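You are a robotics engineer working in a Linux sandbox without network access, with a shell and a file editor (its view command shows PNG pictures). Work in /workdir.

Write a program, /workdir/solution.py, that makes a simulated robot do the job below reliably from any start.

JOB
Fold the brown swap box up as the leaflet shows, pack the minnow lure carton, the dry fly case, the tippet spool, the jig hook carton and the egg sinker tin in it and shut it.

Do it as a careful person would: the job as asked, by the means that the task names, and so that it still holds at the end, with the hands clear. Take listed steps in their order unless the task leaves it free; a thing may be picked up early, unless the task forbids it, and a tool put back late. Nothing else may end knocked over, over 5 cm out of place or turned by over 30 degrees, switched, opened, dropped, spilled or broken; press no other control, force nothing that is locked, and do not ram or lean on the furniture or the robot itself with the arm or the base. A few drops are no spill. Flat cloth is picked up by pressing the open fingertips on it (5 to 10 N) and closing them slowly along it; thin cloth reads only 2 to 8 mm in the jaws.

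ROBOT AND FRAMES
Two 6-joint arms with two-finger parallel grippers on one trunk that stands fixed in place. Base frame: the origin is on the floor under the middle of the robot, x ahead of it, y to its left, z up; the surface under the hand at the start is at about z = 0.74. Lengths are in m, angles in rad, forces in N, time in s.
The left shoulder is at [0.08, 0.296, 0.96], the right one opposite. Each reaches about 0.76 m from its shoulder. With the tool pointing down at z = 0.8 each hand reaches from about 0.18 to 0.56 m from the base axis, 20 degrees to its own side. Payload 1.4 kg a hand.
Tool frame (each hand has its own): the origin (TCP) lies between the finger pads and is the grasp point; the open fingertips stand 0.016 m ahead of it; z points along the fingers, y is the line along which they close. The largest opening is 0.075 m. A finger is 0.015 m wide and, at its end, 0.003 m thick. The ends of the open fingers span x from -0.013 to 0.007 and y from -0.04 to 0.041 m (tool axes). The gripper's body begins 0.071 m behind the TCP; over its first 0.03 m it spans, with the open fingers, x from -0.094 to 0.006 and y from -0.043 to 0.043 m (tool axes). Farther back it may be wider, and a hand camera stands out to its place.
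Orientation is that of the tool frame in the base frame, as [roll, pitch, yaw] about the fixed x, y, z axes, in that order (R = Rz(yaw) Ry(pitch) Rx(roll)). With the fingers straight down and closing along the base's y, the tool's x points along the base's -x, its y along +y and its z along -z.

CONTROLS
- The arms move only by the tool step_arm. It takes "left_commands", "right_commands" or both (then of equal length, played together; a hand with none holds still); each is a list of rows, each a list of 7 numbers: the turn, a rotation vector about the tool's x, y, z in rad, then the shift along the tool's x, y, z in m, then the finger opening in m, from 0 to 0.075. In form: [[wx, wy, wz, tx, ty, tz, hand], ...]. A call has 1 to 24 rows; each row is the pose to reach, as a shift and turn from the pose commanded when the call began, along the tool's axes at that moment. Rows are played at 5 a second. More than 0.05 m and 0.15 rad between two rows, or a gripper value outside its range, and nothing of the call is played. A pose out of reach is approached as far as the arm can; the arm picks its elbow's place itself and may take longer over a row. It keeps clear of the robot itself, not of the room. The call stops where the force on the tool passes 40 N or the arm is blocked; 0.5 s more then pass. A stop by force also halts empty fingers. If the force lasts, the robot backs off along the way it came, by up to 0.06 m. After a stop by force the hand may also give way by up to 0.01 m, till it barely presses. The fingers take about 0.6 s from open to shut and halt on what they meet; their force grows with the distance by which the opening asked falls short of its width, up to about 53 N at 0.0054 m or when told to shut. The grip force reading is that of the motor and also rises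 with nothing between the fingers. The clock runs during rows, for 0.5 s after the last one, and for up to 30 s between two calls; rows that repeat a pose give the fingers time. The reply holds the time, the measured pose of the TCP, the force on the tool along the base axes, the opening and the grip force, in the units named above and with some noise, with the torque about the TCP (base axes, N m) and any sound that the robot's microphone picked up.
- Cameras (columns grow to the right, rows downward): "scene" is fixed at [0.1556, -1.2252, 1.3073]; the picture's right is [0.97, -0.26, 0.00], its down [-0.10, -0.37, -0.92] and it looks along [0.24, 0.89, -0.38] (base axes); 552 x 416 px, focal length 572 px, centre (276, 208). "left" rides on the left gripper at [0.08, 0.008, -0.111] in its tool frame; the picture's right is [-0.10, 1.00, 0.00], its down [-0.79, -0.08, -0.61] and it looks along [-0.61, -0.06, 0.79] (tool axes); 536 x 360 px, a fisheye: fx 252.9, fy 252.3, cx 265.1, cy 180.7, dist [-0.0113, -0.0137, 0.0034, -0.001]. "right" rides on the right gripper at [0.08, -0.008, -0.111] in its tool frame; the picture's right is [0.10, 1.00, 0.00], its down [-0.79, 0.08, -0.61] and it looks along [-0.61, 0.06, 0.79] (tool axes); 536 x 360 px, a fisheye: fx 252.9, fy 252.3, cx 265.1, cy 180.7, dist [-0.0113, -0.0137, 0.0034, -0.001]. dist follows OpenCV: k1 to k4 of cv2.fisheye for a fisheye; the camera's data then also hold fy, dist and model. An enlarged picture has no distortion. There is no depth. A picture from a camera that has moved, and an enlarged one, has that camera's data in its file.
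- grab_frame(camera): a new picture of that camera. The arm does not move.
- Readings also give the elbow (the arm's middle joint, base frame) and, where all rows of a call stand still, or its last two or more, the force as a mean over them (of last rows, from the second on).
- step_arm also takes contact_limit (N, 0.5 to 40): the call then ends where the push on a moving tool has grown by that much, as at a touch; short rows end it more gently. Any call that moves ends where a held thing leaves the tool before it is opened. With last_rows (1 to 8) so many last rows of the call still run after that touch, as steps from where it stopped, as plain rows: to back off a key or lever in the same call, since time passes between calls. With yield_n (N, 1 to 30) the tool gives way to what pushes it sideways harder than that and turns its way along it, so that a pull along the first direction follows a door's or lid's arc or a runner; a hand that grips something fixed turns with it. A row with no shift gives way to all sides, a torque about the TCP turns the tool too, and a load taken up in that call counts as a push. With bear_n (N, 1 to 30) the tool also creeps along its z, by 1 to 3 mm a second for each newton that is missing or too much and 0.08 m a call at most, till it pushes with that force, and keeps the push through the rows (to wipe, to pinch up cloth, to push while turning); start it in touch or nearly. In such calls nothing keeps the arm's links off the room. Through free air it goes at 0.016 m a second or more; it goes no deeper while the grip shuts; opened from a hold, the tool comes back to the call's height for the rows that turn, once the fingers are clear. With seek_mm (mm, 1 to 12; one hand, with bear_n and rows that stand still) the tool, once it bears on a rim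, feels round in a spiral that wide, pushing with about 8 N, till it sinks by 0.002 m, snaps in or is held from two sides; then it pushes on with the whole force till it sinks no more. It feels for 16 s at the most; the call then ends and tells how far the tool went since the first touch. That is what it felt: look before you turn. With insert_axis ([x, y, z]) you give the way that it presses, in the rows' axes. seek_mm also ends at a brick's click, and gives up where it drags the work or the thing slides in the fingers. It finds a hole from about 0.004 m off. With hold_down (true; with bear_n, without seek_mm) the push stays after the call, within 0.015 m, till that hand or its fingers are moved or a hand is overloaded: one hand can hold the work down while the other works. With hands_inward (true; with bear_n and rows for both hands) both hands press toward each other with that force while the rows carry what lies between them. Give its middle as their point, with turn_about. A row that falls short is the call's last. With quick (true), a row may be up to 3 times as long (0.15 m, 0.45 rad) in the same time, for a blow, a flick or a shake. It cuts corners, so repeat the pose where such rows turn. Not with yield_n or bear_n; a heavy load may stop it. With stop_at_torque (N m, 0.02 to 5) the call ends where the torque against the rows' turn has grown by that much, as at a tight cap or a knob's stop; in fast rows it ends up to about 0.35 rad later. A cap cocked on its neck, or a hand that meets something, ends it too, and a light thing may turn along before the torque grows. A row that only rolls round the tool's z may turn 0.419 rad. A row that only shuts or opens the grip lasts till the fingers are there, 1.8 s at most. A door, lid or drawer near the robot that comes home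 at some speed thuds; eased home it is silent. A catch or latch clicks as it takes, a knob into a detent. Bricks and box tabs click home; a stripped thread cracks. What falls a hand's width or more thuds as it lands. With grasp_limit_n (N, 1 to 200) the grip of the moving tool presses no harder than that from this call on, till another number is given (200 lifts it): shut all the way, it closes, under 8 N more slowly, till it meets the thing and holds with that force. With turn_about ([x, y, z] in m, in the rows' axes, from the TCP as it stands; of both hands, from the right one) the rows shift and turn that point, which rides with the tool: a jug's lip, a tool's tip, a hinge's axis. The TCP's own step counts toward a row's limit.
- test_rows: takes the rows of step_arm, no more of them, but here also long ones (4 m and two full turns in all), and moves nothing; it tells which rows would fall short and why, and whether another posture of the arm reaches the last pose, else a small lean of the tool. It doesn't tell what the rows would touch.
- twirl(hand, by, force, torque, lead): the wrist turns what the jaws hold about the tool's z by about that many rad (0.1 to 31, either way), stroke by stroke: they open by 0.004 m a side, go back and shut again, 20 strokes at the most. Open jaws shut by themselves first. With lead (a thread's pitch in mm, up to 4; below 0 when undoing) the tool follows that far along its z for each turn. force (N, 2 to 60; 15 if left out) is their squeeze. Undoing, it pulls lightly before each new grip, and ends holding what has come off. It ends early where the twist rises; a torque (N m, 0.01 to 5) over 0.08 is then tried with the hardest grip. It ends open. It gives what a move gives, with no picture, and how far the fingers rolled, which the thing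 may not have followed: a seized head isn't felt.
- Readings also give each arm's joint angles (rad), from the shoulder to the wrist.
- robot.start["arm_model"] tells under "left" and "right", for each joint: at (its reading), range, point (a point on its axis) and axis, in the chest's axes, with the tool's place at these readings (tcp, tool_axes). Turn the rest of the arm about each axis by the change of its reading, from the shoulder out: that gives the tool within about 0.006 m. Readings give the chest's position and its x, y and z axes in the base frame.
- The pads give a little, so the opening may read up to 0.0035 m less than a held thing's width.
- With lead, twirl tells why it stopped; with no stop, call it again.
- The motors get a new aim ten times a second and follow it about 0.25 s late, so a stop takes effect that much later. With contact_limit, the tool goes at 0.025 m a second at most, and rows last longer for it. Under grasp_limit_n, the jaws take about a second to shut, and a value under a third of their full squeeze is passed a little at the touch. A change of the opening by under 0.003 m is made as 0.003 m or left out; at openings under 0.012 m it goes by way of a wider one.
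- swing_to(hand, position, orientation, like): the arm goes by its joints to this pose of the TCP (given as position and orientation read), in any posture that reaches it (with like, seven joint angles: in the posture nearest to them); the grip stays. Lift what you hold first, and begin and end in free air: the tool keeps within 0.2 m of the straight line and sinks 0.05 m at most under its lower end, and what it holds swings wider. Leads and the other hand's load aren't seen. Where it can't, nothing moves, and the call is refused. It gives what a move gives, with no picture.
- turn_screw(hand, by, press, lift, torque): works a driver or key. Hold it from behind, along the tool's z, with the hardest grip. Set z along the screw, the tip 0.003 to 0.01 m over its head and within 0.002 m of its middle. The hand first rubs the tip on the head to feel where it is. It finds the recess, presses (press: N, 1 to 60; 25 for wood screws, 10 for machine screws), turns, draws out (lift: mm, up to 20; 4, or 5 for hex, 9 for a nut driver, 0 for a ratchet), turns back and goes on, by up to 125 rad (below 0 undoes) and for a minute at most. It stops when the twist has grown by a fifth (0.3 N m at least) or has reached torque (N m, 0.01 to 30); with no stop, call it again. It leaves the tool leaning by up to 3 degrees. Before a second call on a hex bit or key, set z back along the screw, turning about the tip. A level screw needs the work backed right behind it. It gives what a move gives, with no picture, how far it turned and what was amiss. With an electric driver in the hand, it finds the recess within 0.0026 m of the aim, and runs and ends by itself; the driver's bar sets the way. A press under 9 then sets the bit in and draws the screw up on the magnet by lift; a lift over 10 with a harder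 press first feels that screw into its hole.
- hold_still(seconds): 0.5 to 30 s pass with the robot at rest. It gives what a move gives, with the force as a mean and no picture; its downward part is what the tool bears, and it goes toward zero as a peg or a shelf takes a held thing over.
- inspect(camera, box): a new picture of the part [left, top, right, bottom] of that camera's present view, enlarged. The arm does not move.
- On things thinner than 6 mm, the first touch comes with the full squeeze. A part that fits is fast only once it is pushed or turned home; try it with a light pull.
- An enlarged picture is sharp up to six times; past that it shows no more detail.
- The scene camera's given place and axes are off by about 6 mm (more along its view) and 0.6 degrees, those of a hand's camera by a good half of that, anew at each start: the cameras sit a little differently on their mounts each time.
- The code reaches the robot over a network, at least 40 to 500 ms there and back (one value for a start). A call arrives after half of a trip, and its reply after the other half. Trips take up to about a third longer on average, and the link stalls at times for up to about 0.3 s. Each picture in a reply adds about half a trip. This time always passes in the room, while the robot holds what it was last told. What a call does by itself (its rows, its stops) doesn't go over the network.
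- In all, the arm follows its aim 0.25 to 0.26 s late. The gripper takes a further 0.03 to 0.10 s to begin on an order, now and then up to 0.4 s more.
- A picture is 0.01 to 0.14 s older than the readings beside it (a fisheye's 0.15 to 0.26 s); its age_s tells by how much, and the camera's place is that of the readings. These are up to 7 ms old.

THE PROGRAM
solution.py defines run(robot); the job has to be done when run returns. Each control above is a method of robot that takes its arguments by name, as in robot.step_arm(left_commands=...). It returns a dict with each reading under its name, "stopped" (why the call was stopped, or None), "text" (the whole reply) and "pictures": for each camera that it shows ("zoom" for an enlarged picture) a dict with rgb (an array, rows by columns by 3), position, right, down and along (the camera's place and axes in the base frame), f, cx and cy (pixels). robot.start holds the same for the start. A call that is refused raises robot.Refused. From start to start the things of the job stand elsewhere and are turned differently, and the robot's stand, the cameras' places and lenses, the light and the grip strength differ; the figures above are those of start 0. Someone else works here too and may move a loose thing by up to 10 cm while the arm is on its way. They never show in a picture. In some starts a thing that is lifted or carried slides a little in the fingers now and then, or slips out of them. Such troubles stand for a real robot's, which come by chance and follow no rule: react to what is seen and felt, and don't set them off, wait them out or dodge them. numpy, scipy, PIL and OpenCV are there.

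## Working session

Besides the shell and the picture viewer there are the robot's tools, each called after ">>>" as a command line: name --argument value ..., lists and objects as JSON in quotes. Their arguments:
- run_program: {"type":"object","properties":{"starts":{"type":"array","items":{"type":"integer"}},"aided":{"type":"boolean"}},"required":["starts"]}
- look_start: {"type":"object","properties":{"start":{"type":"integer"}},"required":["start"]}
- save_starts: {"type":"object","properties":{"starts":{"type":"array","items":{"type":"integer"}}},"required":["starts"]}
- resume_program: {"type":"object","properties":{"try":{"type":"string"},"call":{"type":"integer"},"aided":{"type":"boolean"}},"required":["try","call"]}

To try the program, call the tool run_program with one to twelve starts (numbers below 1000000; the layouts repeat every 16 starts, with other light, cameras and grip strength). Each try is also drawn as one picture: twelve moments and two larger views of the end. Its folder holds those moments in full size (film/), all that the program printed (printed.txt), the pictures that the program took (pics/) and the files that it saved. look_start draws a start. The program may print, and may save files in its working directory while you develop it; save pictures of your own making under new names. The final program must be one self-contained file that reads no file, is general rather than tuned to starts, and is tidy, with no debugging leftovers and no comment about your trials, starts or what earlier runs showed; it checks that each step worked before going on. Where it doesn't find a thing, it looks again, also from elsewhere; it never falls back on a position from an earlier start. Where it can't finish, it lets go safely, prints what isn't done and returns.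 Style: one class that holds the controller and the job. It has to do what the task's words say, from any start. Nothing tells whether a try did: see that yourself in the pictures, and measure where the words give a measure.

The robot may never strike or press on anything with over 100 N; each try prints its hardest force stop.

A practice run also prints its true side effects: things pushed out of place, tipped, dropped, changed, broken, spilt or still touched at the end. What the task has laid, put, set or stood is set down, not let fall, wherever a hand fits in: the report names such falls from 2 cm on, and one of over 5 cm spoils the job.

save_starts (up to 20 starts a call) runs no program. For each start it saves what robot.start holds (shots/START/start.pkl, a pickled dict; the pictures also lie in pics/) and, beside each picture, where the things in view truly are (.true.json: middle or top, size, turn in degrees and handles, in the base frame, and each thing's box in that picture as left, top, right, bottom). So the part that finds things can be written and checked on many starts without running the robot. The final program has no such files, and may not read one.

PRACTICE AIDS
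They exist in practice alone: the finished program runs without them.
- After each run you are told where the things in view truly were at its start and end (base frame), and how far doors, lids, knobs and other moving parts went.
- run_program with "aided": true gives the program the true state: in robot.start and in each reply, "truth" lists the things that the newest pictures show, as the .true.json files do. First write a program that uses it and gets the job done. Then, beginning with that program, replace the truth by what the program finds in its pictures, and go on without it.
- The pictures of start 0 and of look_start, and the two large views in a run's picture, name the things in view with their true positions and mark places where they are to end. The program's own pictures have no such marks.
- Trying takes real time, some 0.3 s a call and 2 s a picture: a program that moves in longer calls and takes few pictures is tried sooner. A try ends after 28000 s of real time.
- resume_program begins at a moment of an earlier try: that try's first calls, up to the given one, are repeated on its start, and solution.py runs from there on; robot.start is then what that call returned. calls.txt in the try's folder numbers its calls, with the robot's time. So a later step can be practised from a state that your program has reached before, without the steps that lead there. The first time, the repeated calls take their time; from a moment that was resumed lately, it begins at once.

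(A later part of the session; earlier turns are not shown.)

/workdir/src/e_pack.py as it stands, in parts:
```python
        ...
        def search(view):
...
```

>>> run_program --starts '[100,101,102,103,104,105,106,107,108,109,110,111]'

```text
start 100: the program ran to its end; ended at 1318 s after 709 calls; force stops 1, the hardest at 40 N; side effects: none; picture: runs/065_start100/film.png
truly, at the start (base frame, m): brown swap box middle [0.4, -0.14, 0.741], turned -180.0 degrees; minnow lure carton middle [0.5, 0.17, 0.76], turned -94.0 degrees; brown swap box inside top [0.4, -0.142, 0.743], turned -180.0 degrees; dry fly case middle [0.418, 0.216, 0.757], turned -94.0 degrees; tippet spool middle [0.35, 0.228, 0.757], turned -174.0 degrees; jig hook carton middle [0.411, 0.124, 0.757], turned -94.0 degrees; egg sinker tin middle [0.244, 0.084, 0.755], turned -80.0 degrees; brown swap box right side middle [0.277, -0.14, 0.741], turned to 0.0 degrees (shut 90.0, open 0.0); swap goods board middle [0.395, 0.177, 0.744], turned -94.0 degrees; brown swap box right front ear middle [0.277, -0.035, 0.741], turned to -0.0 degrees (shut 90.0, open 0.0); brown swap box front wall middle [0.4, -0.037, 0.741], turned to -0.0 degrees (shut 90.0, open 0.0); brown swap box wall top middle [0.4, -0.012, 0.741], turned to -0.0 degrees (shut 90.0, open 0.0); brown swap box inner wall middle [0.4, 0.012, 0.741], turned to 0.0 degrees (shut 90.0, open 0.0); brown swap box right back ear middle [0.277, -0.243, 0.741], turned to 0.0 degrees (shut 90.0, open 0.0); brown swap box back wall middle [0.4, -0.244, 0.741], turned to -0.0 degrees (shut 90.0, open 0.0); brown swap box left side middle [0.523, -0.14, 0.741], turned to 0.0 degrees (shut 90.0, open 0.0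)
truly, at the end (base frame, m): brown swap box middle [0.41, -0.088, 0.741], turned -177.0 degrees; brown swap box inside top [0.41, -0.09, 0.743], turned -177.0 degrees; swap goods board middle [0.395, 0.177, 0.744], turned -94.0 degrees; brown swap box right back ear middle [0.336, -0.17, 0.763], turned to 89.3 degrees (shut 90.0, open 0.0); brown swap box back wall middle [0.413, -0.171, 0.763], turned to 87.0 degrees (shut 90.0, open 0.0); brown swap box right lid wing middle [0.312, -0.097, 0.768], turned to 87.4 degrees (shut 90.0, open 0.0); brown swap box right side middle [0.308, -0.093, 0.763], turned to 89.5 degrees (shut 90.0, open 0.0); brown swap box lid middle [0.41, -0.096, 0.785], turned to 92.9 degrees (shut 90.0, open 0.0)
truly, parts that move: brown swap box right side turns from 90 (shut) to 0 (open) degrees: 0 at the start, 0 to 141 on the way, 89.5 at the end; brown swap box right front ear turns from 90 (shut) to 0 (open) degrees: -0 at the start, -14 to 156.1 on the way, 89.5 at the end; brown swap box front wall turns from 90 (shut) to 0 (open) degrees: -0 at the start, -0.8 to 90.9 on the way, 89.3 at the end; brown swap box wall top turns from 90 (shut) to 0 (open) degrees: -0 at the start, -0 to 96.9 on the way, 83 at the end; brown swap box inner wall turns from 90 (shut) to 0 (open) degrees: 0 at the start, 0 to 106.6 on the way, 96 at the end; brown swap box right back ear turns from 90 (shut) to 0 (open) degrees: 0 at the start, -14 to 151.2 on the way, 89.3 at the end; brown swap box back wall turns from 90 (shut) to 0 (open) degrees: -0 at the start, -0.1 to 90.6 on the way, 87 at the end; brown swap box left side turns from 90 (shut) to 0 (open) degrees: 0 at the start, 0 to 143.9 on the way, 88.8 at the end
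The box is folded, packed and shut.

start 101: the program ran to its end; ended at 1381 s after 811 calls; force stops 0; side effects: none; picture: runs/065_start101/film.png
truly, at the start (base frame, m): brown swap box middle [0.5, -0.14, 0.741], turned -180.0 degrees; minnow lure carton middle [0.618, 0.172, 0.76], turned -89.0 degrees; brown swap box inside top [0.5, -0.142, 0.743], turned -180.0 degrees; dry fly case middle [0.532, 0.21, 0.757], turned -89.0 degrees; tippet spool middle [0.403, 0.249, 0.757], turned -157.0 degrees; jig hook carton middle [0.534, 0.118, 0.757], turned -89.0 degrees; egg sinker tin middle [0.433, 0.094, 0.758], turned 47.0 degrees; brown swap box right side middle [0.377, -0.14, 0.741], turned to 0.0 degrees (shut 90.0, open 0.0); brown swap box right front ear middle [0.377, -0.035, 0.741], turned to -0.0 degrees (shut 90.0, open 0.0); brown swap box right back ear middle [0.377, -0.243, 0.741], turned to 0.0 degrees (shut 90.0, open 0.0); swap goods board middle [0.513, 0.17, 0.744], turned -89.0 degrees; brown swap box front wall middle [0.5, -0.037, 0.741], turned to -0.0 degrees (shut 90.0, open 0.0); brown swap box wall top middle [0.5, -0.012, 0.741], turned to -0.0 degrees (shut 90.0, open 0.0); brown swap box inner wall middle [0.5, 0.012, 0.741], turned to 0.0 degrees (shut 90.0, open 0.0); brown swap box back wall middle [0.5, -0.244, 0.741], turned to -0.0 degrees (shut 90.0, open 0.0); brown swap box right lid wing middle [0.387, -0.344, 0.741], turned to 0.0 degrees (shut 90.0, open 0.0)
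truly, at the end (base frame, m): brown swap box middle [0.426, -0.079, 0.741], turned -178.0 degrees; brown swap box inside top [0.426, -0.081, 0.743], turned -178.0 degrees; brown swap box right back ear middle [0.351, -0.16, 0.763], turned to 89.4 degrees (shut 90.0, open 0.0); brown swap box back wall middle [0.429, -0.162, 0.763], turned to 87.3 degrees (shut 90.0, open 0.0); swap goods board middle [0.513, 0.17, 0.744], turned -89.0 degrees; brown swap box right lid wing middle [0.329, -0.086, 0.768], turned to 87.5 degrees (shut 90.0, open 0.0); brown swap box lid middle [0.426, -0.086, 0.785], turned to 92.7 degrees (shut 90.0, open 0.0); brown swap box right side middle [0.325, -0.082, 0.763], turned to 89.8 degrees (shut 90.0, open 0.0)
truly, parts that move: brown swap box right side turns from 90 (shut) to 0 (open) degrees: 0 at the start, 0 to 141 on the way, 89.8 at the end; brown swap box right front ear turns from 90 (shut) to 0 (open) degrees: -0 at the start, -13.9 to 158.7 on the way, 89.5 at the end; brown swap box right back ear turns from 90 (shut) to 0 (open) degrees: 0 at the start, -13.9 to 157.3 on the way, 89.4 at the end; brown swap box front wall turns from 90 (shut) to 0 (open) degrees: -0 at the start, -0.9 to 91.4 on the way, 89.4 at the end; brown swap box wall top turns from 90 (shut) to 0 (open) degrees: -0 at the start, -0 to 97.3 on the way, 80.9 at the end; brown swap box inner wall turns from 90 (shut) to 0 (open) degrees: 0 at the start, 0 to 110.5 on the way, 98 at the end; brown swap box back wall turns from 90 (shut) to 0 (open) degrees: -0 at the start, -0.3 to 90.9 on the way, 87.3 at the end; brown swap box right lid wing turns from 90 (shut) to 0 (open) degrees: 0 at the start, 0 to 148.7 on the way, 87.5 at the end
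The box is folded, packed and shut.

start 102: the program ran to its end; ended at 1527 s after 788 calls; force stops 0; side effects: none; picture: runs/065_start102/film.png
truly, at the start (base frame, m): brown swap box middle [0.45, -0.14, 0.741], turned -180.0 degrees; minnow lure carton middle [0.559, 0.173, 0.76], turned -91.0 degrees; brown swap box inside top [0.45, -0.142, 0.743], turned -180.0 degrees; dry fly case middle [0.474, 0.213, 0.757], turned -91.0 degrees; tippet spool middle [0.317, 0.251, 0.757], turned -160.0 degrees; jig hook carton middle [0.473, 0.121, 0.757], turned -91.0 degrees; egg sinker tin middle [0.552, 0.266, 0.758], turned 179.0 degrees; brown swap box right front ear middle [0.327, -0.035, 0.741], turned to -0.0 degrees (shut 90.0, open 0.0); brown swap box right side middle [0.327, -0.14, 0.741], turned to 0.0 degrees (shut 90.0, open 0.0); swap goods board middle [0.454, 0.174, 0.744], turned -91.0 degrees; brown swap box front wall middle [0.45, -0.037, 0.741], turned to -0.0 degrees (shut 90.0, open 0.0); brown swap box wall top middle [0.45, -0.012, 0.741], turned to -0.0 degrees (shut 90.0, open 0.0); brown swap box right back ear middle [0.327, -0.243, 0.741], turned to 0.0 degrees (shut 90.0, open 0.0); brown swap box inner wall middle [0.45, 0.012, 0.741], turned to 0.0 degrees (shut 90.0, open 0.0); brown swap box back wall middle [0.45, -0.244, 0.741], turned to -0.0 degrees (shut 90.0, open 0.0); brown swap box right lid wing middle [0.337, -0.344, 0.741], turned to 0.0 degrees (shut 90.0, open 0.0)
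truly, at the end (base frame, m): brown swap box middle [0.411, -0.087, 0.741], turned -179.0 degrees; brown swap box inside top [0.411, -0.088, 0.743], turned -179.0 degrees; brown swap box right back ear middle [0.335, -0.167, 0.763], turned to 89.3 degrees (shut 90.0, open 0.0); brown swap box back wall middle [0.413, -0.169, 0.763], turned to 87.0 degrees (shut 90.0, open 0.0); swap goods board middle [0.454, 0.174, 0.744], turned -91.0 degrees; brown swap box right lid wing middle [0.313, -0.093, 0.768], turned to 87.5 degrees (shut 90.0, open 0.0); brown swap box lid middle [0.411, -0.094, 0.785], turned to 92.9 degrees (shut 90.0, open 0.0); brown swap box right side middle [0.309, -0.089, 0.763], turned to 89.4 degrees (shut 90.0, open 0.0)
truly, parts that move: brown swap box right front ear turns from 90 (shut) to 0 (open) degrees: -0 at the start, -13.1 to 156.5 on the way, 89.5 at the end; brown swap box right side turns from 90 (shut) to 0 (open) degrees: 0 at the start, 0 to 140.6 on the way, 89.4 at the end; brown swap box front wall turns from 90 (shut) to 0 (open) degrees: -0 at the start, -0.4 to 90.8 on the way, 89.4 at the end; brown swap box wall top turns from 90 (shut) to 0 (open) degrees: -0 at the start, -0 to 96.7 on the way, 82.8 at the end; brown swap box right back ear turns from 90 (shut) to 0 (open) degrees: 0 at the start, -13.1 to 148.1 on the way, 89.3 at the end; brown swap box inner wall turns from 90 (shut) to 0 (open) degrees: 0 at the start, 0 to 107.9 on the way, 96.2 at the end; brown swap box back wall turns from 90 (shut) to 0 (open) degrees: -0 at the start, -0.4 to 90.6 on the way, 87 at the end; brown swap box right lid wing turns from 90 (shut) to 0 (open) degrees: 0 at the start, -1.2 to 146.9 on the way, 87.5 at the end
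The box is folded, packed and shut.

start 103: the program ran to its end; ended at 1525 s after 840 calls; force stops 1, the hardest at 40 N; side effects: none; picture: runs/065_start103/film.png
truly, at the start (base frame, m): brown swap box middle [0.35, -0.24, 0.741], turned -180.0 degrees; minnow lure carton middle [0.454, 0.071, 0.76], turned -95.0 degrees; brown swap box inside top [0.35, -0.242, 0.743], turned -180.0 degrees; dry fly case middle [0.372, 0.118, 0.757], turned -95.0 degrees; tippet spool middle [0.208, 0.151, 0.756], turned -29.0 degrees; jig hook carton middle [0.365, 0.027, 0.757], turned -95.0 degrees; egg sinker tin middle [0.294, -0.01, 0.758], turned 167.0 degrees; swap goods board middle [0.349, 0.08, 0.744], turned -95.0 degrees; brown swap box front wall middle [0.35, -0.137, 0.741], turned to -0.0 degrees (shut 90.0, open 0.0); brown swap box wall top middle [0.35, -0.112, 0.741], turned to -0.0 degrees (shut 90.0, open 0.0); brown swap box inner wall middle [0.35, -0.088, 0.741], turned to 0.0 degrees (shut 90.0, open 0.0); brown swap box right side middle [0.227, -0.24, 0.741], turned to 0.0 degrees (shut 90.0, open 0.0); brown swap box right front ear middle [0.227, -0.135, 0.741], turned to -0.0 degrees (shut 90.0, open 0.0); brown swap box left side middle [0.473, -0.24, 0.741], turned to 0.0 degrees (shut 90.0, open 0.0); brown swap box back wall middle [0.35, -0.344, 0.741], turned to -0.0 degrees (shut 90.0, open 0.0); brown swap box left front ear middle [0.473, -0.135, 0.741], turned to -0.0 degrees (shut 90.0, open 0.0)
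truly, at the end (base frame, m): brown swap box middle [0.385, -0.156, 0.741], turned 171.0 degrees; brown swap box inside top [0.385, -0.158, 0.743], turned 171.0 degrees; brown swap box back wall middle [0.371, -0.238, 0.763], turned to 87.0 degrees (shut 90.0, open 0.0); brown swap box right back ear middle [0.296, -0.221, 0.763], turned to 89.3 degrees (shut 90.0, open 0.0); brown swap box lid middle [0.384, -0.163, 0.785], turned to 92.7 degrees (shut 90.0, open 0.0); brown swap box right lid wing middle [0.288, -0.144, 0.768], turned to 87.7 degrees (shut 90.0, open 0.0); brown swap box right side middle [0.285, -0.139, 0.763], turned to 89.4 degrees (shut 90.0, open 0.0); brown swap box left side middle [0.485, -0.173, 0.763], turned to 89.1 degrees (shut 90.0, open 0.0); swap goods board middle [0.349, 0.08, 0.744], turned -95.0 degrees; box leaflet middle [0.651, -0.261, 0.873], turned -97.0 degrees; brown swap box wall top middle [0.398, -0.078, 0.785], turned to 81.3 degrees (shut 90.0, open 0.0); brown swap box lid flap middle [0.396, -0.087, 0.768], turned to 86.7 degrees (shut 90.0, open 0.0); brown swap box inner wall middle [0.397, -0.082, 0.764], turned to 97.6 degrees (shut 90.0, open 0.0); brown swap box right front ear middle [0.324, -0.066, 0.763], turned to 89.5 degrees (shut 90.0, open 0.0)
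truly, parts that move: brown swap box front wall turns from 90 (shut) to 0 (open) degrees: -0 at the start, -1.2 to 90.9 on the way, 89.4 at the end; brown swap box wall top turns from 90 (shut) to 0 (open) degrees: -0 at the start, -0.1 to 96.9 on the way, 81.3 at the end; brown swap box inner wall turns from 90 (shut) to 0 (open) degrees: 0 at the start, 0 to 108 on the way, 97.6 at the end; brown swap box right side turns from 90 (shut) to 0 (open) degrees: 0 at the start, 0 to 140.4 on the way, 89.4 at the end; brown swap box right front ear turns from 90 (shut) to 0 (open) degrees: -0 at the start, -12.6 to 154.6 on the way, 89.5 at the end; brown swap box left side turns from 90 (shut) to 0 (open) degrees: 0 at the start, 0 to 144.5 on the way, 89.1 at the end; brown swap box back wall turns from 90 (shut) to 0 (open) degrees: -0 at the start, -0 to 90.8 on the way, 87 at the end; brown swap box left front ear turns from 90 (shut) to 0 (open) degrees: -0 at the start, -23.8 to 153.1 on the way, 89.5 at the end
The box is folded, packed and shut.

start 104: the program ran to its end; ended at 1410 s after 699 calls; force stops 0; side effects: none; picture: runs/065_start104/film.png
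truly, at the start (base frame, m): brown swap box middle [0.5, -0.24, 0.741], turned -180.0 degrees; minnow lure carton middle [0.606, 0.083, 0.76], turned -87.0 degrees; brown swap box inside top [0.5, -0.242, 0.743], turned -180.0 degrees; dry fly case middle [0.519, 0.118, 0.757], turned -87.0 degrees; tippet spool middle [0.438, 0.162, 0.757], turned 106.0 degrees; jig hook carton middle [0.524, 0.027, 0.757], turned -87.0 degrees; egg sinker tin middle [0.459, -0.011, 0.758], turned 98.0 degrees; brown swap box right front ear middle [0.377, -0.135, 0.741], turned to -0.0 degrees (shut 90.0, open 0.0); brown swap box right side middle [0.377, -0.24, 0.741], turned to 0.0 degrees (shut 90.0, open 0.0); swap goods board middle [0.501, 0.077, 0.744], turned -87.0 degrees; brown swap box front wall middle [0.5, -0.137, 0.741], turned to -0.0 degrees (shut 90.0, open 0.0); brown swap box wall top middle [0.5, -0.112, 0.741], turned to -0.0 degrees (shut 90.0, open 0.0); brown swap box inner wall middle [0.5, -0.088, 0.741], turned to 0.0 degrees (shut 90.0, open 0.0); brown swap box right back ear middle [0.377, -0.343, 0.741], turned to 0.0 degrees (shut 90.0, open 0.0); brown swap box back wall middle [0.5, -0.344, 0.741], turned to -0.0 degrees (shut 90.0, open 0.0); brown swap box left front ear middle [0.623, -0.135, 0.741], turned to -0.0 degrees (shut 90.0, open 0.0)
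truly, at the end (base frame, m): brown swap box middle [0.386, -0.188, 0.741], turned 171.0 degrees; brown swap box inside top [0.386, -0.189, 0.743], turned 171.0 degrees; brown swap box back wall middle [0.374, -0.269, 0.763], turned to 87.0 degrees (shut 90.0, open 0.0); brown swap box right back ear middle [0.298, -0.253, 0.763], turned to 89.3 degrees (shut 90.0, open 0.0); brown swap box lid middle [0.385, -0.195, 0.784], turned to 93.0 degrees (shut 90.0, open 0.0); brown swap box right lid wing middle [0.289, -0.177, 0.768], turned to 87.4 degrees (shut 90.0, open 0.0); brown swap box right side middle [0.286, -0.172, 0.763], turned to 89.7 degrees (shut 90.0, open 0.0); brown swap box left side middle [0.487, -0.203, 0.763], turned to 89.1 degrees (shut 90.0, open 0.0); brown swap box wall top middle [0.398, -0.11, 0.785], turned to 81.7 degrees (shut 90.0, open 0.0); brown swap box lid flap middle [0.397, -0.118, 0.767], turned to 86.5 degrees (shut 90.0, open 0.0); brown swap box inner wall middle [0.398, -0.114, 0.764], turned to 97.3 degrees (shut 90.0, open 0.0); brown swap box right front ear middle [0.325, -0.099, 0.763], turned to 89.5 degrees (shut 90.0, open 0.0); brown swap box front wall middle [0.399, -0.107, 0.763], turned to 89.4 degrees (shut 90.0, open 0.0)
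truly, parts that move: brown swap box right front ear turns from 90 (shut) to 0 (open) degrees: -0 at the start, -16.7 to 156.3 on the way, 89.5 at the end; brown swap box right side turns from 90 (shut) to 0 (open) degrees: 0 at the start, 0 to 141.8 on the way, 89.7 at the end; brown swap box front wall turns from 90 (shut) to 0 (open) degrees: -0 at the start, -0.7 to 90.9 on the way, 89.4 at the end; brown swap box wall top turns from 90 (shut) to 0 (open) degrees: -0 at the start, -0 to 97.8 on the way, 81.7 at the end; brown swap box inner wall turns from 90 (shut) to 0 (open) degrees: 0 at the start, 0 to 106.2 on the way, 97.3 at the end; brown swap box right back ear turns from 90 (shut) to 0 (open) degrees: 0 at the start, -16.6 to 152.1 on the way, 89.3 at the end; brown swap box back wall turns from 90 (shut) to 0 (open) degrees: -0 at the start, -0 to 90.6 on the way, 87 at the end; brown swap box left front ear turns from 90 (shut) to 0 (open) degrees: -0 at the start, -28 to 155.6 on the way, 89.5 at the end
The box is folded, packed and shut.

start 105: the program ran to its end; ended at 1748 s after 813 calls; force stops 0; side effects: none; picture: runs/065_start105/film.png
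truly, at the start (base frame, m): brown swap box middle [0.35, -0.24, 0.741], turned -180.0 degrees; minnow lure carton middle [0.462, 0.062, 0.76], turned -98.0 degrees; brown swap box inside top [0.35, -0.242, 0.743], turned -180.0 degrees; dry fly case middle [0.383, 0.114, 0.757], turned -98.0 degrees; tippet spool middle [0.227, 0.169, 0.756], turned 90.0 degrees; jig hook carton middle [0.371, 0.023, 0.757], turned -98.0 degrees; egg sinker tin middle [0.216, 0.003, 0.758], turned 136.0 degrees; brown swap box front wall middle [0.35, -0.137, 0.741], turned to -0.0 degrees (shut 90.0, open 0.0); brown swap box wall top middle [0.35, -0.112, 0.741], turned to -0.0 degrees (shut 90.0, open 0.0); brown swap box right side middle [0.227, -0.24, 0.741], turned to 0.0 degrees (shut 90.0, open 0.0); brown swap box inner wall middle [0.35, -0.088, 0.741], turned to 0.0 degrees (shut 90.0, open 0.0); brown swap box right front ear middle [0.227, -0.135, 0.741], turned to -0.0 degrees (shut 90.0, open 0.0); brown swap box back wall middle [0.35, -0.344, 0.741], turned to -0.0 degrees (shut 90.0, open 0.0); brown swap box left side middle [0.473, -0.24, 0.741], turned to 0.0 degrees (shut 90.0, open 0.0); brown swap box left front ear middle [0.473, -0.135, 0.741], turned to -0.0 degrees (shut 90.0, open 0.0); brown swap box right back ear middle [0.227, -0.343, 0.741], turned to 0.0 degrees (shut 90.0, open 0.0)
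truly, at the end (base frame, m): brown swap box middle [0.4, -0.202, 0.741], turned 164.0 degrees; brown swap box inside top [0.399, -0.204, 0.743], turned 164.0 degrees; brown swap box back wall middle [0.376, -0.282, 0.763], turned to 87.0 degrees (shut 90.0, open 0.0); brown swap box right back ear middle [0.303, -0.256, 0.763], turned to 89.4 degrees (shut 90.0, open 0.0); brown swap box lid middle [0.398, -0.209, 0.784], turned to 93.0 degrees (shut 90.0, open 0.0); brown swap box right lid wing middle [0.305, -0.179, 0.768], turned to 87.4 degrees (shut 90.0, open 0.0); brown swap box right side middle [0.302, -0.173, 0.763], turned to 89.1 degrees (shut 90.0, open 0.0); brown swap box left lid wing middle [0.492, -0.234, 0.768], turned to 87.9 degrees (shut 90.0, open 0.0); brown swap box left side middle [0.497, -0.231, 0.763], turned to 89.1 degrees (shut 90.0, open 0.0); brown swap box wall top middle [0.422, -0.127, 0.785], turned to 81.5 degrees (shut 90.0, open 0.0); brown swap box lid flap middle [0.42, -0.135, 0.767], turned to 86.5 degrees (shut 90.0, open 0.0); brown swap box inner wall middle [0.421, -0.131, 0.764], turned to 97.5 degrees (shut 90.0, open 0.0); brown swap box right front ear middle [0.35, -0.106, 0.763], turned to 89.5 degrees (shut 90.0, open 0.0); brown swap box front wall middle [0.423, -0.124, 0.763], turned to 89.4 degrees (shut 90.0, open 0.0); swap goods board middle [0.358, 0.077, 0.744], turned -98.0 degrees; brown swap box left front ear middle [0.494, -0.148, 0.763], turned to 89.5 degrees (shut 90.0, open 0.0)
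truly, parts that move: brown swap box front wall turns from 90 (shut) to 0 (open) degrees: -0 at the start, -1.2 to 90.9 on the way, 89.4 at the end; brown swap box wall top turns from 90 (shut) to 0 (open) degrees: -0 at the start, -0.1 to 97.5 on the way, 81.5 at the end; brown swap box right side turns from 90 (shut) to 0 (open) degrees: 0 at the start, 0 to 139.1 on the way, 89.1 at the end; brown swap box inner wall turns from 90 (shut) to 0 (open) degrees: 0 at the start, 0 to 106.4 on the way, 97.5 at the end; brown swap box right front ear turns from 90 (shut) to 0 (open) degrees: -0 at the start, -9.8 to 154.2 on the way, 89.5 at the end; brown swap box back wall turns from 90 (shut) to 0 (open) degrees: -0 at the start, -0 to 90.6 on the way, 87 at the end; brown swap box left side turns from 90 (shut) to 0 (open) degrees: 0 at the start, 0 to 143.8 on the way, 89.1 at the end; brown swap box left front ear turns from 90 (shut) to 0 (open) degrees: -0 at the start, -21.9 to 155.4 on the way, 89.5 at the end
The box is folded, packed and shut.

start 106: the program ran to its end; ended at 1435 s after 823 calls; force stops 0; side effects: none; picture: runs/065_start106/film.png
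truly, at the start (base frame, m): brown swap box middle [0.35, -0.19, 0.741], turned -180.0 degrees; minnow lure carton middle [0.455, 0.13, 0.76], turned -90.0 degrees; brown swap box inside top [0.35, -0.192, 0.743], turned -180.0 degrees; dry fly case middle [0.37, 0.17, 0.757], turned -90.0 degrees; tippet spool middle [0.452, 0.041, 0.757], turned 84.0 degrees; jig hook carton middle [0.37, 0.078, 0.757], turned -90.0 degrees; egg sinker tin middle [0.266, 0.142, 0.758], turned 81.0 degrees; swap goods board middle [0.35, 0.13, 0.744], turned -90.0 degrees; brown swap box right front ear middle [0.227, -0.085, 0.741], turned to -0.0 degrees (shut 90.0, open 0.0); brown swap box front wall middle [0.35, -0.087, 0.741], turned to -0.0 degrees (shut 90.0, open 0.0); brown swap box wall top middle [0.35, -0.062, 0.741], turned to -0.0 degrees (shut 90.0, open 0.0); brown swap box right side middle [0.227, -0.19, 0.741], turned to 0.0 degrees (shut 90.0, open 0.0); brown swap box inner wall middle [0.35, -0.038, 0.741], turned to 0.0 degrees (shut 90.0, open 0.0); brown swap box right back ear middle [0.227, -0.293, 0.741], turned to 0.0 degrees (shut 90.0, open 0.0); brown swap box left front ear middle [0.473, -0.085, 0.741], turned to -0.0 degrees (shut 90.0, open 0.0); brown swap box back wall middle [0.35, -0.294, 0.741], turned to -0.0 degrees (shut 90.0, open 0.0)
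truly, at the end (base frame, m): brown swap box middle [0.4, -0.167, 0.741], turned 174.0 degrees; brown swap box inside top [0.4, -0.169, 0.743], turned 174.0 degrees; brown swap box right back ear middle [0.315, -0.237, 0.763], turned to 89.3 degrees (shut 90.0, open 0.0); brown swap box back wall middle [0.391, -0.249, 0.763], turned to 87.0 degrees (shut 90.0, open 0.0); brown swap box lid middle [0.399, -0.174, 0.785], turned to 92.9 degrees (shut 90.0, open 0.0); brown swap box right lid wing middle [0.302, -0.161, 0.768], turned to 87.6 degrees (shut 90.0, open 0.0); brown swap box right side middle [0.299, -0.157, 0.763], turned to 90.2 degrees (shut 90.0, open 0.0); swap goods board middle [0.35, 0.13, 0.744], turned -90.0 degrees; brown swap box left side middle [0.501, -0.178, 0.763], turned to 89.1 degrees (shut 90.0, open 0.0); brown swap box wall top middle [0.408, -0.089, 0.785], turned to 82.9 degrees (shut 90.0, open 0.0); brown swap box lid flap middle [0.407, -0.097, 0.767], turned to 86.5 degrees (shut 90.0, open 0.0); box leaflet middle [0.643, -0.231, 0.873], turned -89.0 degrees; brown swap box right front ear middle [0.334, -0.081, 0.763], turned to 89.6 degrees (shut 90.0, open 0.0); brown swap box inner wall middle [0.408, -0.093, 0.764], turned to 96.1 degrees (shut 90.0, open 0.0); brown swap box front wall middle [0.408, -0.086, 0.763], turned to 89.4 degrees (shut 90.0, open 0.0)
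truly, parts that move: brown swap box right front ear turns from 90 (shut) to 0 (open) degrees: -0 at the start, -9.8 to 151.8 on the way, 89.6 at the end; brown swap box front wall turns from 90 (shut) to 0 (open) degrees: -0 at the start, -0.6 to 91 on the way, 89.4 at the end; brown swap box wall top turns from 90 (shut) to 0 (open) degrees: -0 at the start, -0 to 97.8 on the way, 82.9 at the end; brown swap box right side turns from 90 (shut) to 0 (open) degrees: 0 at the start, 0 to 139.1 on the way, 90.2 at the end; brown swap box inner wall turns from 90 (shut) to 0 (open) degrees: 0 at the start, 0 to 106.2 on the way, 96.1 at the end; brown swap box right back ear turns from 90 (shut) to 0 (open) degrees: 0 at the start, -9.8 to 152.2 on the way, 89.3 at the end; brown swap box left front ear turns from 90 (shut) to 0 (open) degrees: -0 at the start, -19.4 to 148.7 on the way, 89.5 at the end; brown swap box back wall turns from 90 (shut) to 0 (open) degrees: -0 at the start, -0 to 90.6 on the way, 87 at the end
The box is folded, packed and shut.

start 107: the program ran to its end; ended at 1426 s after 821 calls; force stops 0; side effects: none; picture: runs/065_start107/film.png
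truly, at the start (base frame, m): brown swap box middle [0.4, -0.19, 0.741], turned -180.0 degrees; minnow lure carton middle [0.505, 0.13, 0.76], turned -90.0 degrees; brown swap box inside top [0.4, -0.192, 0.743], turned -180.0 degrees; dry fly case middle [0.42, 0.17, 0.757], turned -90.0 degrees; tippet spool middle [0.506, 0.03, 0.756], turned -71.0 degrees; jig hook carton middle [0.42, 0.078, 0.757], turned -90.0 degrees; egg sinker tin middle [0.351, 0.072, 0.758], turned -84.0 degrees; brown swap box right front ear middle [0.277, -0.085, 0.741], turned to -0.0 degrees (shut 90.0, open 0.0); brown swap box right side middle [0.277, -0.19, 0.741], turned to 0.0 degrees (shut 90.0, open 0.0); brown swap box front wall middle [0.4, -0.087, 0.741], turned to -0.0 degrees (shut 90.0, open 0.0); brown swap box wall top middle [0.4, -0.062, 0.741], turned to -0.0 degrees (shut 90.0, open 0.0); brown swap box inner wall middle [0.4, -0.038, 0.741], turned to 0.0 degrees (shut 90.0, open 0.0); brown swap box right back ear middle [0.277, -0.293, 0.741], turned to 0.0 degrees (shut 90.0, open 0.0); brown swap box back wall middle [0.4, -0.294, 0.741], turned to -0.0 degrees (shut 90.0, open 0.0); swap goods board middle [0.4, 0.13, 0.744], turned -90.0 degrees; brown swap box left front ear middle [0.523, -0.085, 0.741], turned to -0.0 degrees (shut 90.0, open 0.0)
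truly, at the end (base frame, m): brown swap box middle [0.39, -0.176, 0.741], turned 171.0 degrees; brown swap box inside top [0.39, -0.177, 0.743], turned 171.0 degrees; brown swap box back wall middle [0.377, -0.257, 0.763], turned to 87.2 degrees (shut 90.0, open 0.0); brown swap box right back ear middle [0.301, -0.241, 0.763], turned to 89.3 degrees (shut 90.0, open 0.0); brown swap box lid middle [0.389, -0.182, 0.785], turned to 92.5 degrees (shut 90.0, open 0.0); brown swap box right lid wing middle [0.293, -0.164, 0.769], turned to 87.4 degrees (shut 90.0, open 0.0); brown swap box right side middle [0.29, -0.16, 0.763], turned to 89.6 degrees (shut 90.0, open 0.0); swap goods board middle [0.4, 0.13, 0.744], turned -90.0 degrees; brown swap box left side middle [0.491, -0.192, 0.763], turned to 89.0 degrees (shut 90.0, open 0.0); brown swap box wall top middle [0.402, -0.098, 0.785], turned to 79.9 degrees (shut 90.0, open 0.0); brown swap box lid flap middle [0.401, -0.106, 0.768], turned to 87.0 degrees (shut 90.0, open 0.0); brown swap box inner wall middle [0.402, -0.102, 0.765], turned to 99.0 degrees (shut 90.0, open 0.0); brown swap box right front ear middle [0.329, -0.086, 0.763], turned to 89.5 degrees (shut 90.0, open 0.0); brown swap box front wall middle [0.403, -0.095, 0.763], turned to 89.4 degrees (shut 90.0, open 0.0)
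truly, parts that move: brown swap box right front ear turns from 90 (shut) to 0 (open) degrees: -0 at the start, -8.1 to 156.3 on the way, 89.5 at the end; brown swap box right side turns from 90 (shut) to 0 (open) degrees: 0 at the start, 0 to 138.2 on the way, 89.6 at the end; brown swap box front wall turns from 90 (shut) to 0 (open) degrees: -0 at the start, -0.9 to 91 on the way, 89.4 at the end; brown swap box wall top turns from 90 (shut) to 0 (open) degrees: -0 at the start, -0 to 97.2 on the way, 79.9 at the end; brown swap box inner wall turns from 90 (shut) to 0 (open) degrees: 0 at the start, 0 to 106.4 on the way, 99 at the end; brown swap box right back ear turns from 90 (shut) to 0 (open) degrees: 0 at the start, -8.1 to 151.5 on the way, 89.3 at the end; brown swap box back wall turns from 90 (shut) to 0 (open) degrees: -0 at the start, -0.1 to 90.6 on the way, 87.2 at the end; brown swap box left front ear turns from 90 (shut) to 0 (open) degrees: -0 at the start, -24.3 to 156.1 on the way, 89.5 at the end
The box is folded, packed and shut.

start 108: the program ran to its end; ended at 1380 s after 765 calls; force stops 0; side effects: none; picture: runs/065_start108/film.png
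truly, at the start (base frame, m): brown swap box middle [0.5, -0.24, 0.741], turned -180.0 degrees; minnow lure carton middle [0.605, 0.08, 0.76], turned -90.0 degrees; brown swap box inside top [0.5, -0.242, 0.743], turned -180.0 degrees; dry fly case middle [0.52, 0.12, 0.757], turned -90.0 degrees; tippet spool middle [0.418, 0.174, 0.757], turned -19.0 degrees; jig hook carton middle [0.52, 0.028, 0.757], turned -90.0 degrees; egg sinker tin middle [0.435, 0.091, 0.758], turned -160.0 degrees; brown swap box right front ear middle [0.377, -0.135, 0.741], turned to -0.0 degrees (shut 90.0, open 0.0); brown swap box right side middle [0.377, -0.24, 0.741], turned to 0.0 degrees (shut 90.0, open 0.0); swap goods board middle [0.5, 0.08, 0.744], turned -90.0 degrees; brown swap box right back ear middle [0.377, -0.343, 0.741], turned to 0.0 degrees (shut 90.0, open 0.0); brown swap box front wall middle [0.5, -0.137, 0.741], turned to -0.0 degrees (shut 90.0, open 0.0); brown swap box wall top middle [0.5, -0.112, 0.741], turned to -0.0 degrees (shut 90.0, open 0.0); brown swap box inner wall middle [0.5, -0.088, 0.741], turned to 0.0 degrees (shut 90.0, open 0.0); brown swap box back wall middle [0.5, -0.344, 0.741], turned to -0.0 degrees (shut 90.0, open 0.0); brown swap box right lid wing middle [0.387, -0.444, 0.741], turned to 0.0 degrees (shut 90.0, open 0.0)
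truly, at the end (base frame, m): brown swap box middle [0.388, -0.175, 0.741], turned 171.0 degrees; brown swap box inside top [0.387, -0.177, 0.743], turned 171.0 degrees; brown swap box back wall middle [0.375, -0.257, 0.763], turned to 87.0 degrees (shut 90.0, open 0.0); brown swap box right back ear middle [0.299, -0.241, 0.763], turned to 89.3 degrees (shut 90.0, open 0.0); brown swap box lid middle [0.386, -0.182, 0.785], turned to 92.7 degrees (shut 90.0, open 0.0); brown swap box right lid wing middle [0.29, -0.164, 0.768], turned to 87.4 degrees (shut 90.0, open 0.0); brown swap box right side middle [0.287, -0.16, 0.763], turned to 89.1 degrees (shut 90.0, open 0.0); brown swap box left side middle [0.488, -0.191, 0.763], turned to 89.1 degrees (shut 90.0, open 0.0); brown swap box wall top middle [0.4, -0.098, 0.785], turned to 80.4 degrees (shut 90.0, open 0.0); brown swap box lid flap middle [0.398, -0.106, 0.768], turned to 86.7 degrees (shut 90.0, open 0.0); brown swap box inner wall middle [0.399, -0.101, 0.765], turned to 98.5 degrees (shut 90.0, open 0.0); brown swap box right front ear middle [0.326, -0.086, 0.763], turned to 89.5 degrees (shut 90.0, open 0.0); brown swap box front wall middle [0.4, -0.094, 0.763], turned to 89.4 degrees (shut 90.0, open 0.0)
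truly, parts that move: brown swap box right front ear turns from 90 (shut) to 0 (open) degrees: -0 at the start, -13.6 to 154.5 on the way, 89.5 at the end; brown swap box right side turns from 90 (shut) to 0 (open) degrees: 0 at the start, 0 to 140.9 on the way, 89.1 at the end; brown swap box right back ear turns from 90 (shut) to 0 (open) degrees: 0 at the start, -13.6 to 153.7 on the way, 89.3 at the end; brown swap box front wall turns from 90 (shut) to 0 (open) degrees: -0 at the start, -1.2 to 90.9 on the way, 89.4 at the end; brown swap box wall top turns from 90 (shut) to 0 (open) degrees: -0 at the start, -0 to 96.2 on the way, 80.4 at the end; brown swap box inner wall turns from 90 (shut) to 0 (open) degrees: 0 at the start, 0 to 106.9 on the way, 98.5 at the end; brown swap box back wall turns from 90 (shut) to 0 (open) degrees: -0 at the start, -0.5 to 90.6 on the way, 87 at the end; brown swap box right lid wing turns from 90 (shut) to 0 (open) degrees: 0 at the start, -0.6 to 146.6 on the way, 87.4 at the end
The box is folded, packed and shut.

start 109: the program ran to its end; ended at 1296 s after 723 calls; force stops 1, the hardest at 45 N; side effects: none; picture: runs/065_start109/film.png
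truly, at the start (base frame, m): brown swap box middle [0.45, -0.14, 0.741], turned -180.0 degrees; minnow lure carton middle [0.564, 0.178, 0.76], turned -90.0 degrees; brown swap box inside top [0.45, -0.142, 0.743], turned -180.0 degrees; dry fly case middle [0.479, 0.217, 0.757], turned -90.0 degrees; tippet spool middle [0.342, 0.274, 0.756], turned -146.0 degrees; jig hook carton middle [0.48, 0.125, 0.757], turned -90.0 degrees; egg sinker tin middle [0.314, 0.184, 0.757], turned -112.0 degrees; brown swap box right front ear middle [0.327, -0.035, 0.741], turned to -0.0 degrees (shut 90.0, open 0.0); brown swap box right side middle [0.327, -0.14, 0.741], turned to 0.0 degrees (shut 90.0, open 0.0); brown swap box right back ear middle [0.327, -0.243, 0.741], turned to 0.0 degrees (shut 90.0, open 0.0); brown swap box front wall middle [0.45, -0.037, 0.741], turned to -0.0 degrees (shut 90.0, open 0.0); brown swap box wall top middle [0.45, -0.012, 0.741], turned to -0.0 degrees (shut 90.0, open 0.0); brown swap box inner wall middle [0.45, 0.012, 0.741], turned to 0.0 degrees (shut 90.0, open 0.0); brown swap box back wall middle [0.45, -0.244, 0.741], turned to -0.0 degrees (shut 90.0, open 0.0); brown swap box right lid wing middle [0.337, -0.344, 0.741], turned to 0.0 degrees (shut 90.0, open 0.0); brown swap box left front ear middle [0.573, -0.035, 0.741], turned to -0.0 degrees (shut 90.0, open 0.0)
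truly, at the end (base frame, m): brown swap box middle [0.409, -0.131, 0.741], turned 172.0 degrees; brown swap box inside top [0.409, -0.132, 0.743], turned 172.0 degrees; brown swap box right back ear middle [0.321, -0.197, 0.763], turned to 89.3 degrees (shut 90.0, open 0.0); brown swap box back wall middle [0.397, -0.213, 0.763], turned to 87.0 degrees (shut 90.0, open 0.0); swap goods board middle [0.46, 0.177, 0.744], turned -90.0 degrees; brown swap box lid middle [0.408, -0.138, 0.785], turned to 92.9 degrees (shut 90.0, open 0.0); brown swap box right lid wing middle [0.312, -0.121, 0.768], turned to 87.5 degrees (shut 90.0, open 0.0); brown swap box right side middle [0.308, -0.116, 0.763], turned to 89.7 degrees (shut 90.0, open 0.0); brown swap box left side middle [0.51, -0.145, 0.763], turned to 89.1 degrees (shut 90.0, open 0.0)
truly, parts that move: brown swap box right front ear turns from 90 (shut) to 0 (open) degrees: -0 at the start, -7.7 to 157.1 on the way, 89.5 at the end; brown swap box right side turns from 90 (shut) to 0 (open) degrees: 0 at the start, 0 to 138.1 on the way, 89.7 at the end; brown swap box right back ear turns from 90 (shut) to 0 (open) degrees: 0 at the start, -7.7 to 151.9 on the way, 89.3 at the end; brown swap box front wall turns from 90 (shut) to 0 (open) degrees: -0 at the start, -0.8 to 90.9 on the way, 89.3 at the end; brown swap box wall top turns from 90 (shut) to 0 (open) degrees: -0 at the start, -0 to 97.6 on the way, 83 at the end; brown swap box inner wall turns from 90 (shut) to 0 (open) degrees: 0 at the start, 0 to 107.6 on the way, 96 at the end; brown swap box back wall turns from 90 (shut) to 0 (open) degrees: -0 at the start, -0 to 90.6 on the way, 87 at the end; brown swap box right lid wing turns from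 90 (shut) to 0 (open) degrees: 0 at the start, 0 to 147.7 on the way, 87.5 at the end
The box is folded, packed and shut.

start 110: the program ran to its end; ended at 1639 s after 896 calls; force stops 0; side effects: none; picture: runs/065_start110/film.png
truly, at the start (base frame, m): brown swap box middle [0.45, -0.29, 0.741], turned -180.0 degrees; minnow lure carton middle [0.566, 0.007, 0.76], turned -100.0 degrees; brown swap box inside top [0.45, -0.292, 0.743], turned -180.0 degrees; dry fly case middle [0.488, 0.06, 0.757], turned -100.0 degrees; tippet spool middle [0.401, -0.023, 0.757], turned 109.0 degrees; jig hook carton middle [0.473, -0.031, 0.757], turned -100.0 degrees; egg sinker tin middle [0.313, 0.052, 0.755], turned 3.0 degrees; brown swap box right side middle [0.327, -0.29, 0.741], turned to 0.0 degrees (shut 90.0, open 0.0); brown swap box right front ear middle [0.327, -0.185, 0.741], turned to -0.0 degrees (shut 90.0, open 0.0); brown swap box front wall middle [0.45, -0.187, 0.741], turned to -0.0 degrees (shut 90.0, open 0.0); brown swap box wall top middle [0.45, -0.162, 0.741], turned to -0.0 degrees (shut 90.0, open 0.0); brown swap box inner wall middle [0.45, -0.138, 0.741], turned to 0.0 degrees (shut 90.0, open 0.0); brown swap box right back ear middle [0.327, -0.393, 0.741], turned to 0.0 degrees (shut 90.0, open 0.0); brown swap box back wall middle [0.45, -0.394, 0.741], turned to -0.0 degrees (shut 90.0, open 0.0); brown swap box left side middle [0.573, -0.29, 0.741], turned to 0.0 degrees (shut 90.0, open 0.0); brown swap box left front ear middle [0.573, -0.185, 0.741], turned to -0.0 degrees (shut 90.0, open 0.0)
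truly, at the end (base frame, m): brown swap box middle [0.349, -0.222, 0.741], turned 162.0 degrees; brown swap box inside top [0.348, -0.223, 0.743], turned 162.0 degrees; brown swap box back wall middle [0.323, -0.301, 0.763], turned to 87.0 degrees (shut 90.0, open 0.0); brown swap box left back ear middle [0.398, -0.321, 0.763], turned to 89.3 degrees (shut 90.0, open 0.0); brown swap box right back ear middle [0.251, -0.272, 0.763], turned to 89.3 degrees (shut 90.0, open 0.0); brown swap box lid middle [0.346, -0.229, 0.785], turned to 92.7 degrees (shut 90.0, open 0.0); brown swap box left lid wing middle [0.44, -0.256, 0.768], turned to 87.5 degrees (shut 90.0, open 0.0); brown swap box left side middle [0.445, -0.254, 0.763], turned to 89.1 degrees (shut 90.0, open 0.0); brown swap box right lid wing middle [0.254, -0.196, 0.768], turned to 87.7 degrees (shut 90.0, open 0.0); brown swap box right side middle [0.252, -0.19, 0.763], turned to 89.1 degrees (shut 90.0, open 0.0); brown swap box wall top middle [0.373, -0.147, 0.785], turned to 80.7 degrees (shut 90.0, open 0.0); brown swap box lid flap middle [0.37, -0.155, 0.768], turned to 86.7 degrees (shut 90.0, open 0.0); brown swap box inner wall middle [0.372, -0.151, 0.765], turned to 98.2 degrees (shut 90.0, open 0.0); brown swap box front wall middle [0.374, -0.144, 0.763], turned to 89.4 degrees (shut 90.0, open 0.0); brown swap box right front ear middle [0.302, -0.124, 0.763], turned to 89.5 degrees (shut 90.0, open 0.0)
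truly, parts that move: brown swap box right side turns from 90 (shut) to 0 (open) degrees: 0 at the start, 0 to 140.4 on the way, 89.1 at the end; brown swap box right front ear turns from 90 (shut) to 0 (open) degrees: -0 at the start, -12.6 to 159.9 on the way, 89.5 at the end; brown swap box front wall turns from 90 (shut) to 0 (open) degrees: -0 at the start, -1 to 90.9 on the way, 89.4 at the end; brown swap box wall top turns from 90 (shut) to 0 (open) degrees: -0 at the start, -0 to 94.6 on the way, 80.7 at the end; brown swap box inner wall turns from 90 (shut) to 0 (open) degrees: 0 at the start, 0 to 106.7 on the way, 98.2 at the end; brown swap box right back ear turns from 90 (shut) to 0 (open) degrees: 0 at the start, -12.6 to 145.1 on the way, 89.3 at the end; brown swap box back wall turns from 90 (shut) to 0 (open) degrees: -0 at the start, -0.1 to 90.6 on the way, 87 at the end; brown swap box left side turns from 90 (shut) to 0 (open) degrees: 0 at the start, 0 to 146.5 on the way, 89.1 at the end
The box is folded, packed and shut.

start 111: the program ran to its end; ended at 1475 s after 712 calls; force stops 1, the hardest at 40 N; side effects: none; picture: runs/065_start111/film.png
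truly, at the start (base frame, m): brown swap box middle [0.4, -0.09, 0.741], turned -180.0 degrees; minnow lure carton middle [0.505, 0.23, 0.76], turned -90.0 degrees; brown swap box inside top [0.4, -0.092, 0.743], turned -180.0 degrees; dry fly case middle [0.42, 0.27, 0.757], turned -90.0 degrees; tippet spool middle [0.49, 0.136, 0.757], turned 102.0 degrees; jig hook carton middle [0.42, 0.178, 0.757], turned -90.0 degrees; egg sinker tin middle [0.339, 0.27, 0.758], turned 23.0 degrees; brown swap box right side middle [0.277, -0.09, 0.741], turned to 0.0 degrees (shut 90.0, open 0.0); swap goods board middle [0.4, 0.23, 0.744], turned -90.0 degrees; brown swap box right front ear middle [0.277, 0.015, 0.741], turned to -0.0 degrees (shut 90.0, open 0.0); brown swap box right back ear middle [0.277, -0.193, 0.741], turned to 0.0 degrees (shut 90.0, open 0.0); brown swap box front wall middle [0.4, 0.013, 0.741], turned to -0.0 degrees (shut 90.0, open 0.0); brown swap box wall top middle [0.4, 0.038, 0.741], turned to -0.0 degrees (shut 90.0, open 0.0); brown swap box inner wall middle [0.4, 0.062, 0.741], turned to 0.0 degrees (shut 90.0, open 0.0); brown swap box back wall middle [0.4, -0.194, 0.741], turned to -0.0 degrees (shut 90.0, open 0.0); brown swap box right lid wing middle [0.287, -0.294, 0.741], turned to 0.0 degrees (shut 90.0, open 0.0)
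truly, at the end (base frame, m): brown swap box middle [0.416, -0.102, 0.741], turned -179.0 degrees; brown swap box inside top [0.416, -0.104, 0.743], turned -179.0 degrees; swap goods board middle [0.4, 0.23, 0.744], turned -90.0 degrees; brown swap box right back ear middle [0.34, -0.182, 0.763], turned to 89.4 degrees (shut 90.0, open 0.0); brown swap box back wall middle [0.417, -0.185, 0.763], turned to 87.0 degrees (shut 90.0, open 0.0); brown swap box right lid wing middle [0.318, -0.108, 0.768], turned to 87.7 degrees (shut 90.0, open 0.0); brown swap box lid middle [0.416, -0.109, 0.784], turned to 93.0 degrees (shut 90.0, open 0.0); brown swap box right side middle [0.315, -0.104, 0.763], turned to 90.7 degrees (shut 90.0, open 0.0)
truly, parts that move: brown swap box right side turns from 90 (shut) to 0 (open) degrees: 0 at the start, 0 to 139.6 on the way, 90.7 at the end; brown swap box right front ear turns from 90 (shut) to 0 (open) degrees: -0 at the start, -10.9 to 151.8 on the way, 89.6 at the end; brown swap box right back ear turns from 90 (shut) to 0 (open) degrees: 0 at the start, -10.9 to 150.5 on the way, 89.4 at the end; brown swap box front wall turns from 90 (shut) to 0 (open) degrees: -0 at the start, -0.5 to 90.8 on the way, 89.4 at the end; brown swap box wall top turns from 90 (shut) to 0 (open) degrees: -0 at the start, -0 to 98.5 on the way, 82.7 at the end; brown swap box inner wall turns from 90 (shut) to 0 (open) degrees: 0 at the start, 0 to 108.9 on the way, 96.3 at the end; brown swap box back wall turns from 90 (shut) to 0 (open) degrees: -0 at the start, -0 to 90.6 on the way, 87 at the end; brown swap box right lid wing turns from 90 (shut) to 0 (open) degrees: 0 at the start, -0.8 to 145.5 on the way, 87.7 at the end
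The box is folded, packed and shut.
```

```bash
cd /workdir && cat > chk.py <<'E'
import glob,sys,cv2,numpy as np,re
run=sys.argv[1]; A=[];B=[]
for d in sorted(glob.glob('runs/%s_start*'%run)):
    P=sorted(glob.glob(d+'/pics/*.png'),key=lambda p:int(re.search(r'/(\d+)_\w+\.png',p).group(1)))
    c=[p for q,p in zip(P,P[1:]) if 'left' in p and 'left' in q]
    im=cv2.resize(cv2.imread(c[-1])[:300,68:468],(400,300)); cv2.putText(im,d[-3:]+' '+c[-1].split('/')[-1][:4],(3,16),0,.55,(0,255,255),2); A.append(im)
    F=sorted(glob.glob(d+'/film/*.png'))
    odd=[l.strip()[:110] for l in open(d+'/calls.txt') if len(l.split())>4 or 'swing' in l]
    print(d,len(P),P[-1].split('/')[-1],odd)
print([f.split('/')[-1] for f in F])
while len(A)%4: A.append(A[0]*0)
cv2.imwrite('v/packed_%s.jpg'%run,np.vstack([np.hstack(A[i:i+4]) for i in range(0,len(A),4)]))
E
python3 chk.py 065
```

```text
runs/065_start100 157 765_left.png ['332 645.0 s swing_to', '333 645.9 s swing_to', '337 652.2 s swing_to', '338 653.1 s swing_to']
runs/065_start101 174 866_left.png ['419 735.4 s swing_to', '420 736.2 s swing_to', '423 740.7 s swing_to', '424 741.5 s swing_to']
runs/065_start102 173 848_left.png ['388 763.1 s swing_to', '389 764.1 s swing_to', '393 770.7 s swing_to', '394 771.7 s swing_to']
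runs/065_start103 196 896_left.png ['396 731.8 s swing_to', '397 732.6 s swing_to', '401 737.8 s swing_to', '402 738.6 s swing_to', '405 742.8 s swing_to', '406 743.5 s swing_to']
runs/065_start104 157 757_left.png ['330 688.3 s swing_to', '331 689.2 s swing_to']
runs/065_start105 178 876_left.png ['404 896.7 s swing_to', '405 897.8 s swing_to', '408 903.0 s swing_to', '409 904.2 s swing_to', '412 909.1 s swing_to', '413 910.3 s swing_to', '416 915.4 s swing_to', '417 916.6 s swing_to']
runs/065_start106 189 879_left.png ['429 757.7 s swing_to', '430 758.5 s swing_to', '434 763.5 s swing_to', '435 764.4 s swing_to']
runs/065_start107 196 877_left.png ['349 648.0 s swing_to', '350 648.7 s swing_to']
runs/065_start108 173 822_left.png ['357 677.3 s swing_to', '358 678.1 s swing_to']
runs/065_start109 165 779_left.png ['335 620.4 s swing_to', '336 621.2 s swing_to', '339 625.5 s swing_to', '340 626.3 s swing_to', '343 630.6 s swing_to', '344 631.4 s swing_to']
runs/065_start110 203 957_left.png ['222 368.8 s swing_to', '223 369.6 s swing_to', '225 373.3 s swing_to', '226 374.1 s swing_to', '440 813.7 s swing_to', '441 814.6 s swing_to']
runs/065_start111 156 772_left.png ['87 152.8 s swing_to', '88 153.9 s swing_to', '352 747.6 s swing_to', '353 748.7 s swing_to']
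['00_0s.png', '01_35s.png', '02_81s.png', '03_123s.png', '04_208s.png', '05_298s.png', '06_486s.png', '07_709s.png', '08_873s.png', '09_1042s.png', '10_1293s.png', '11_1475s.png']
```

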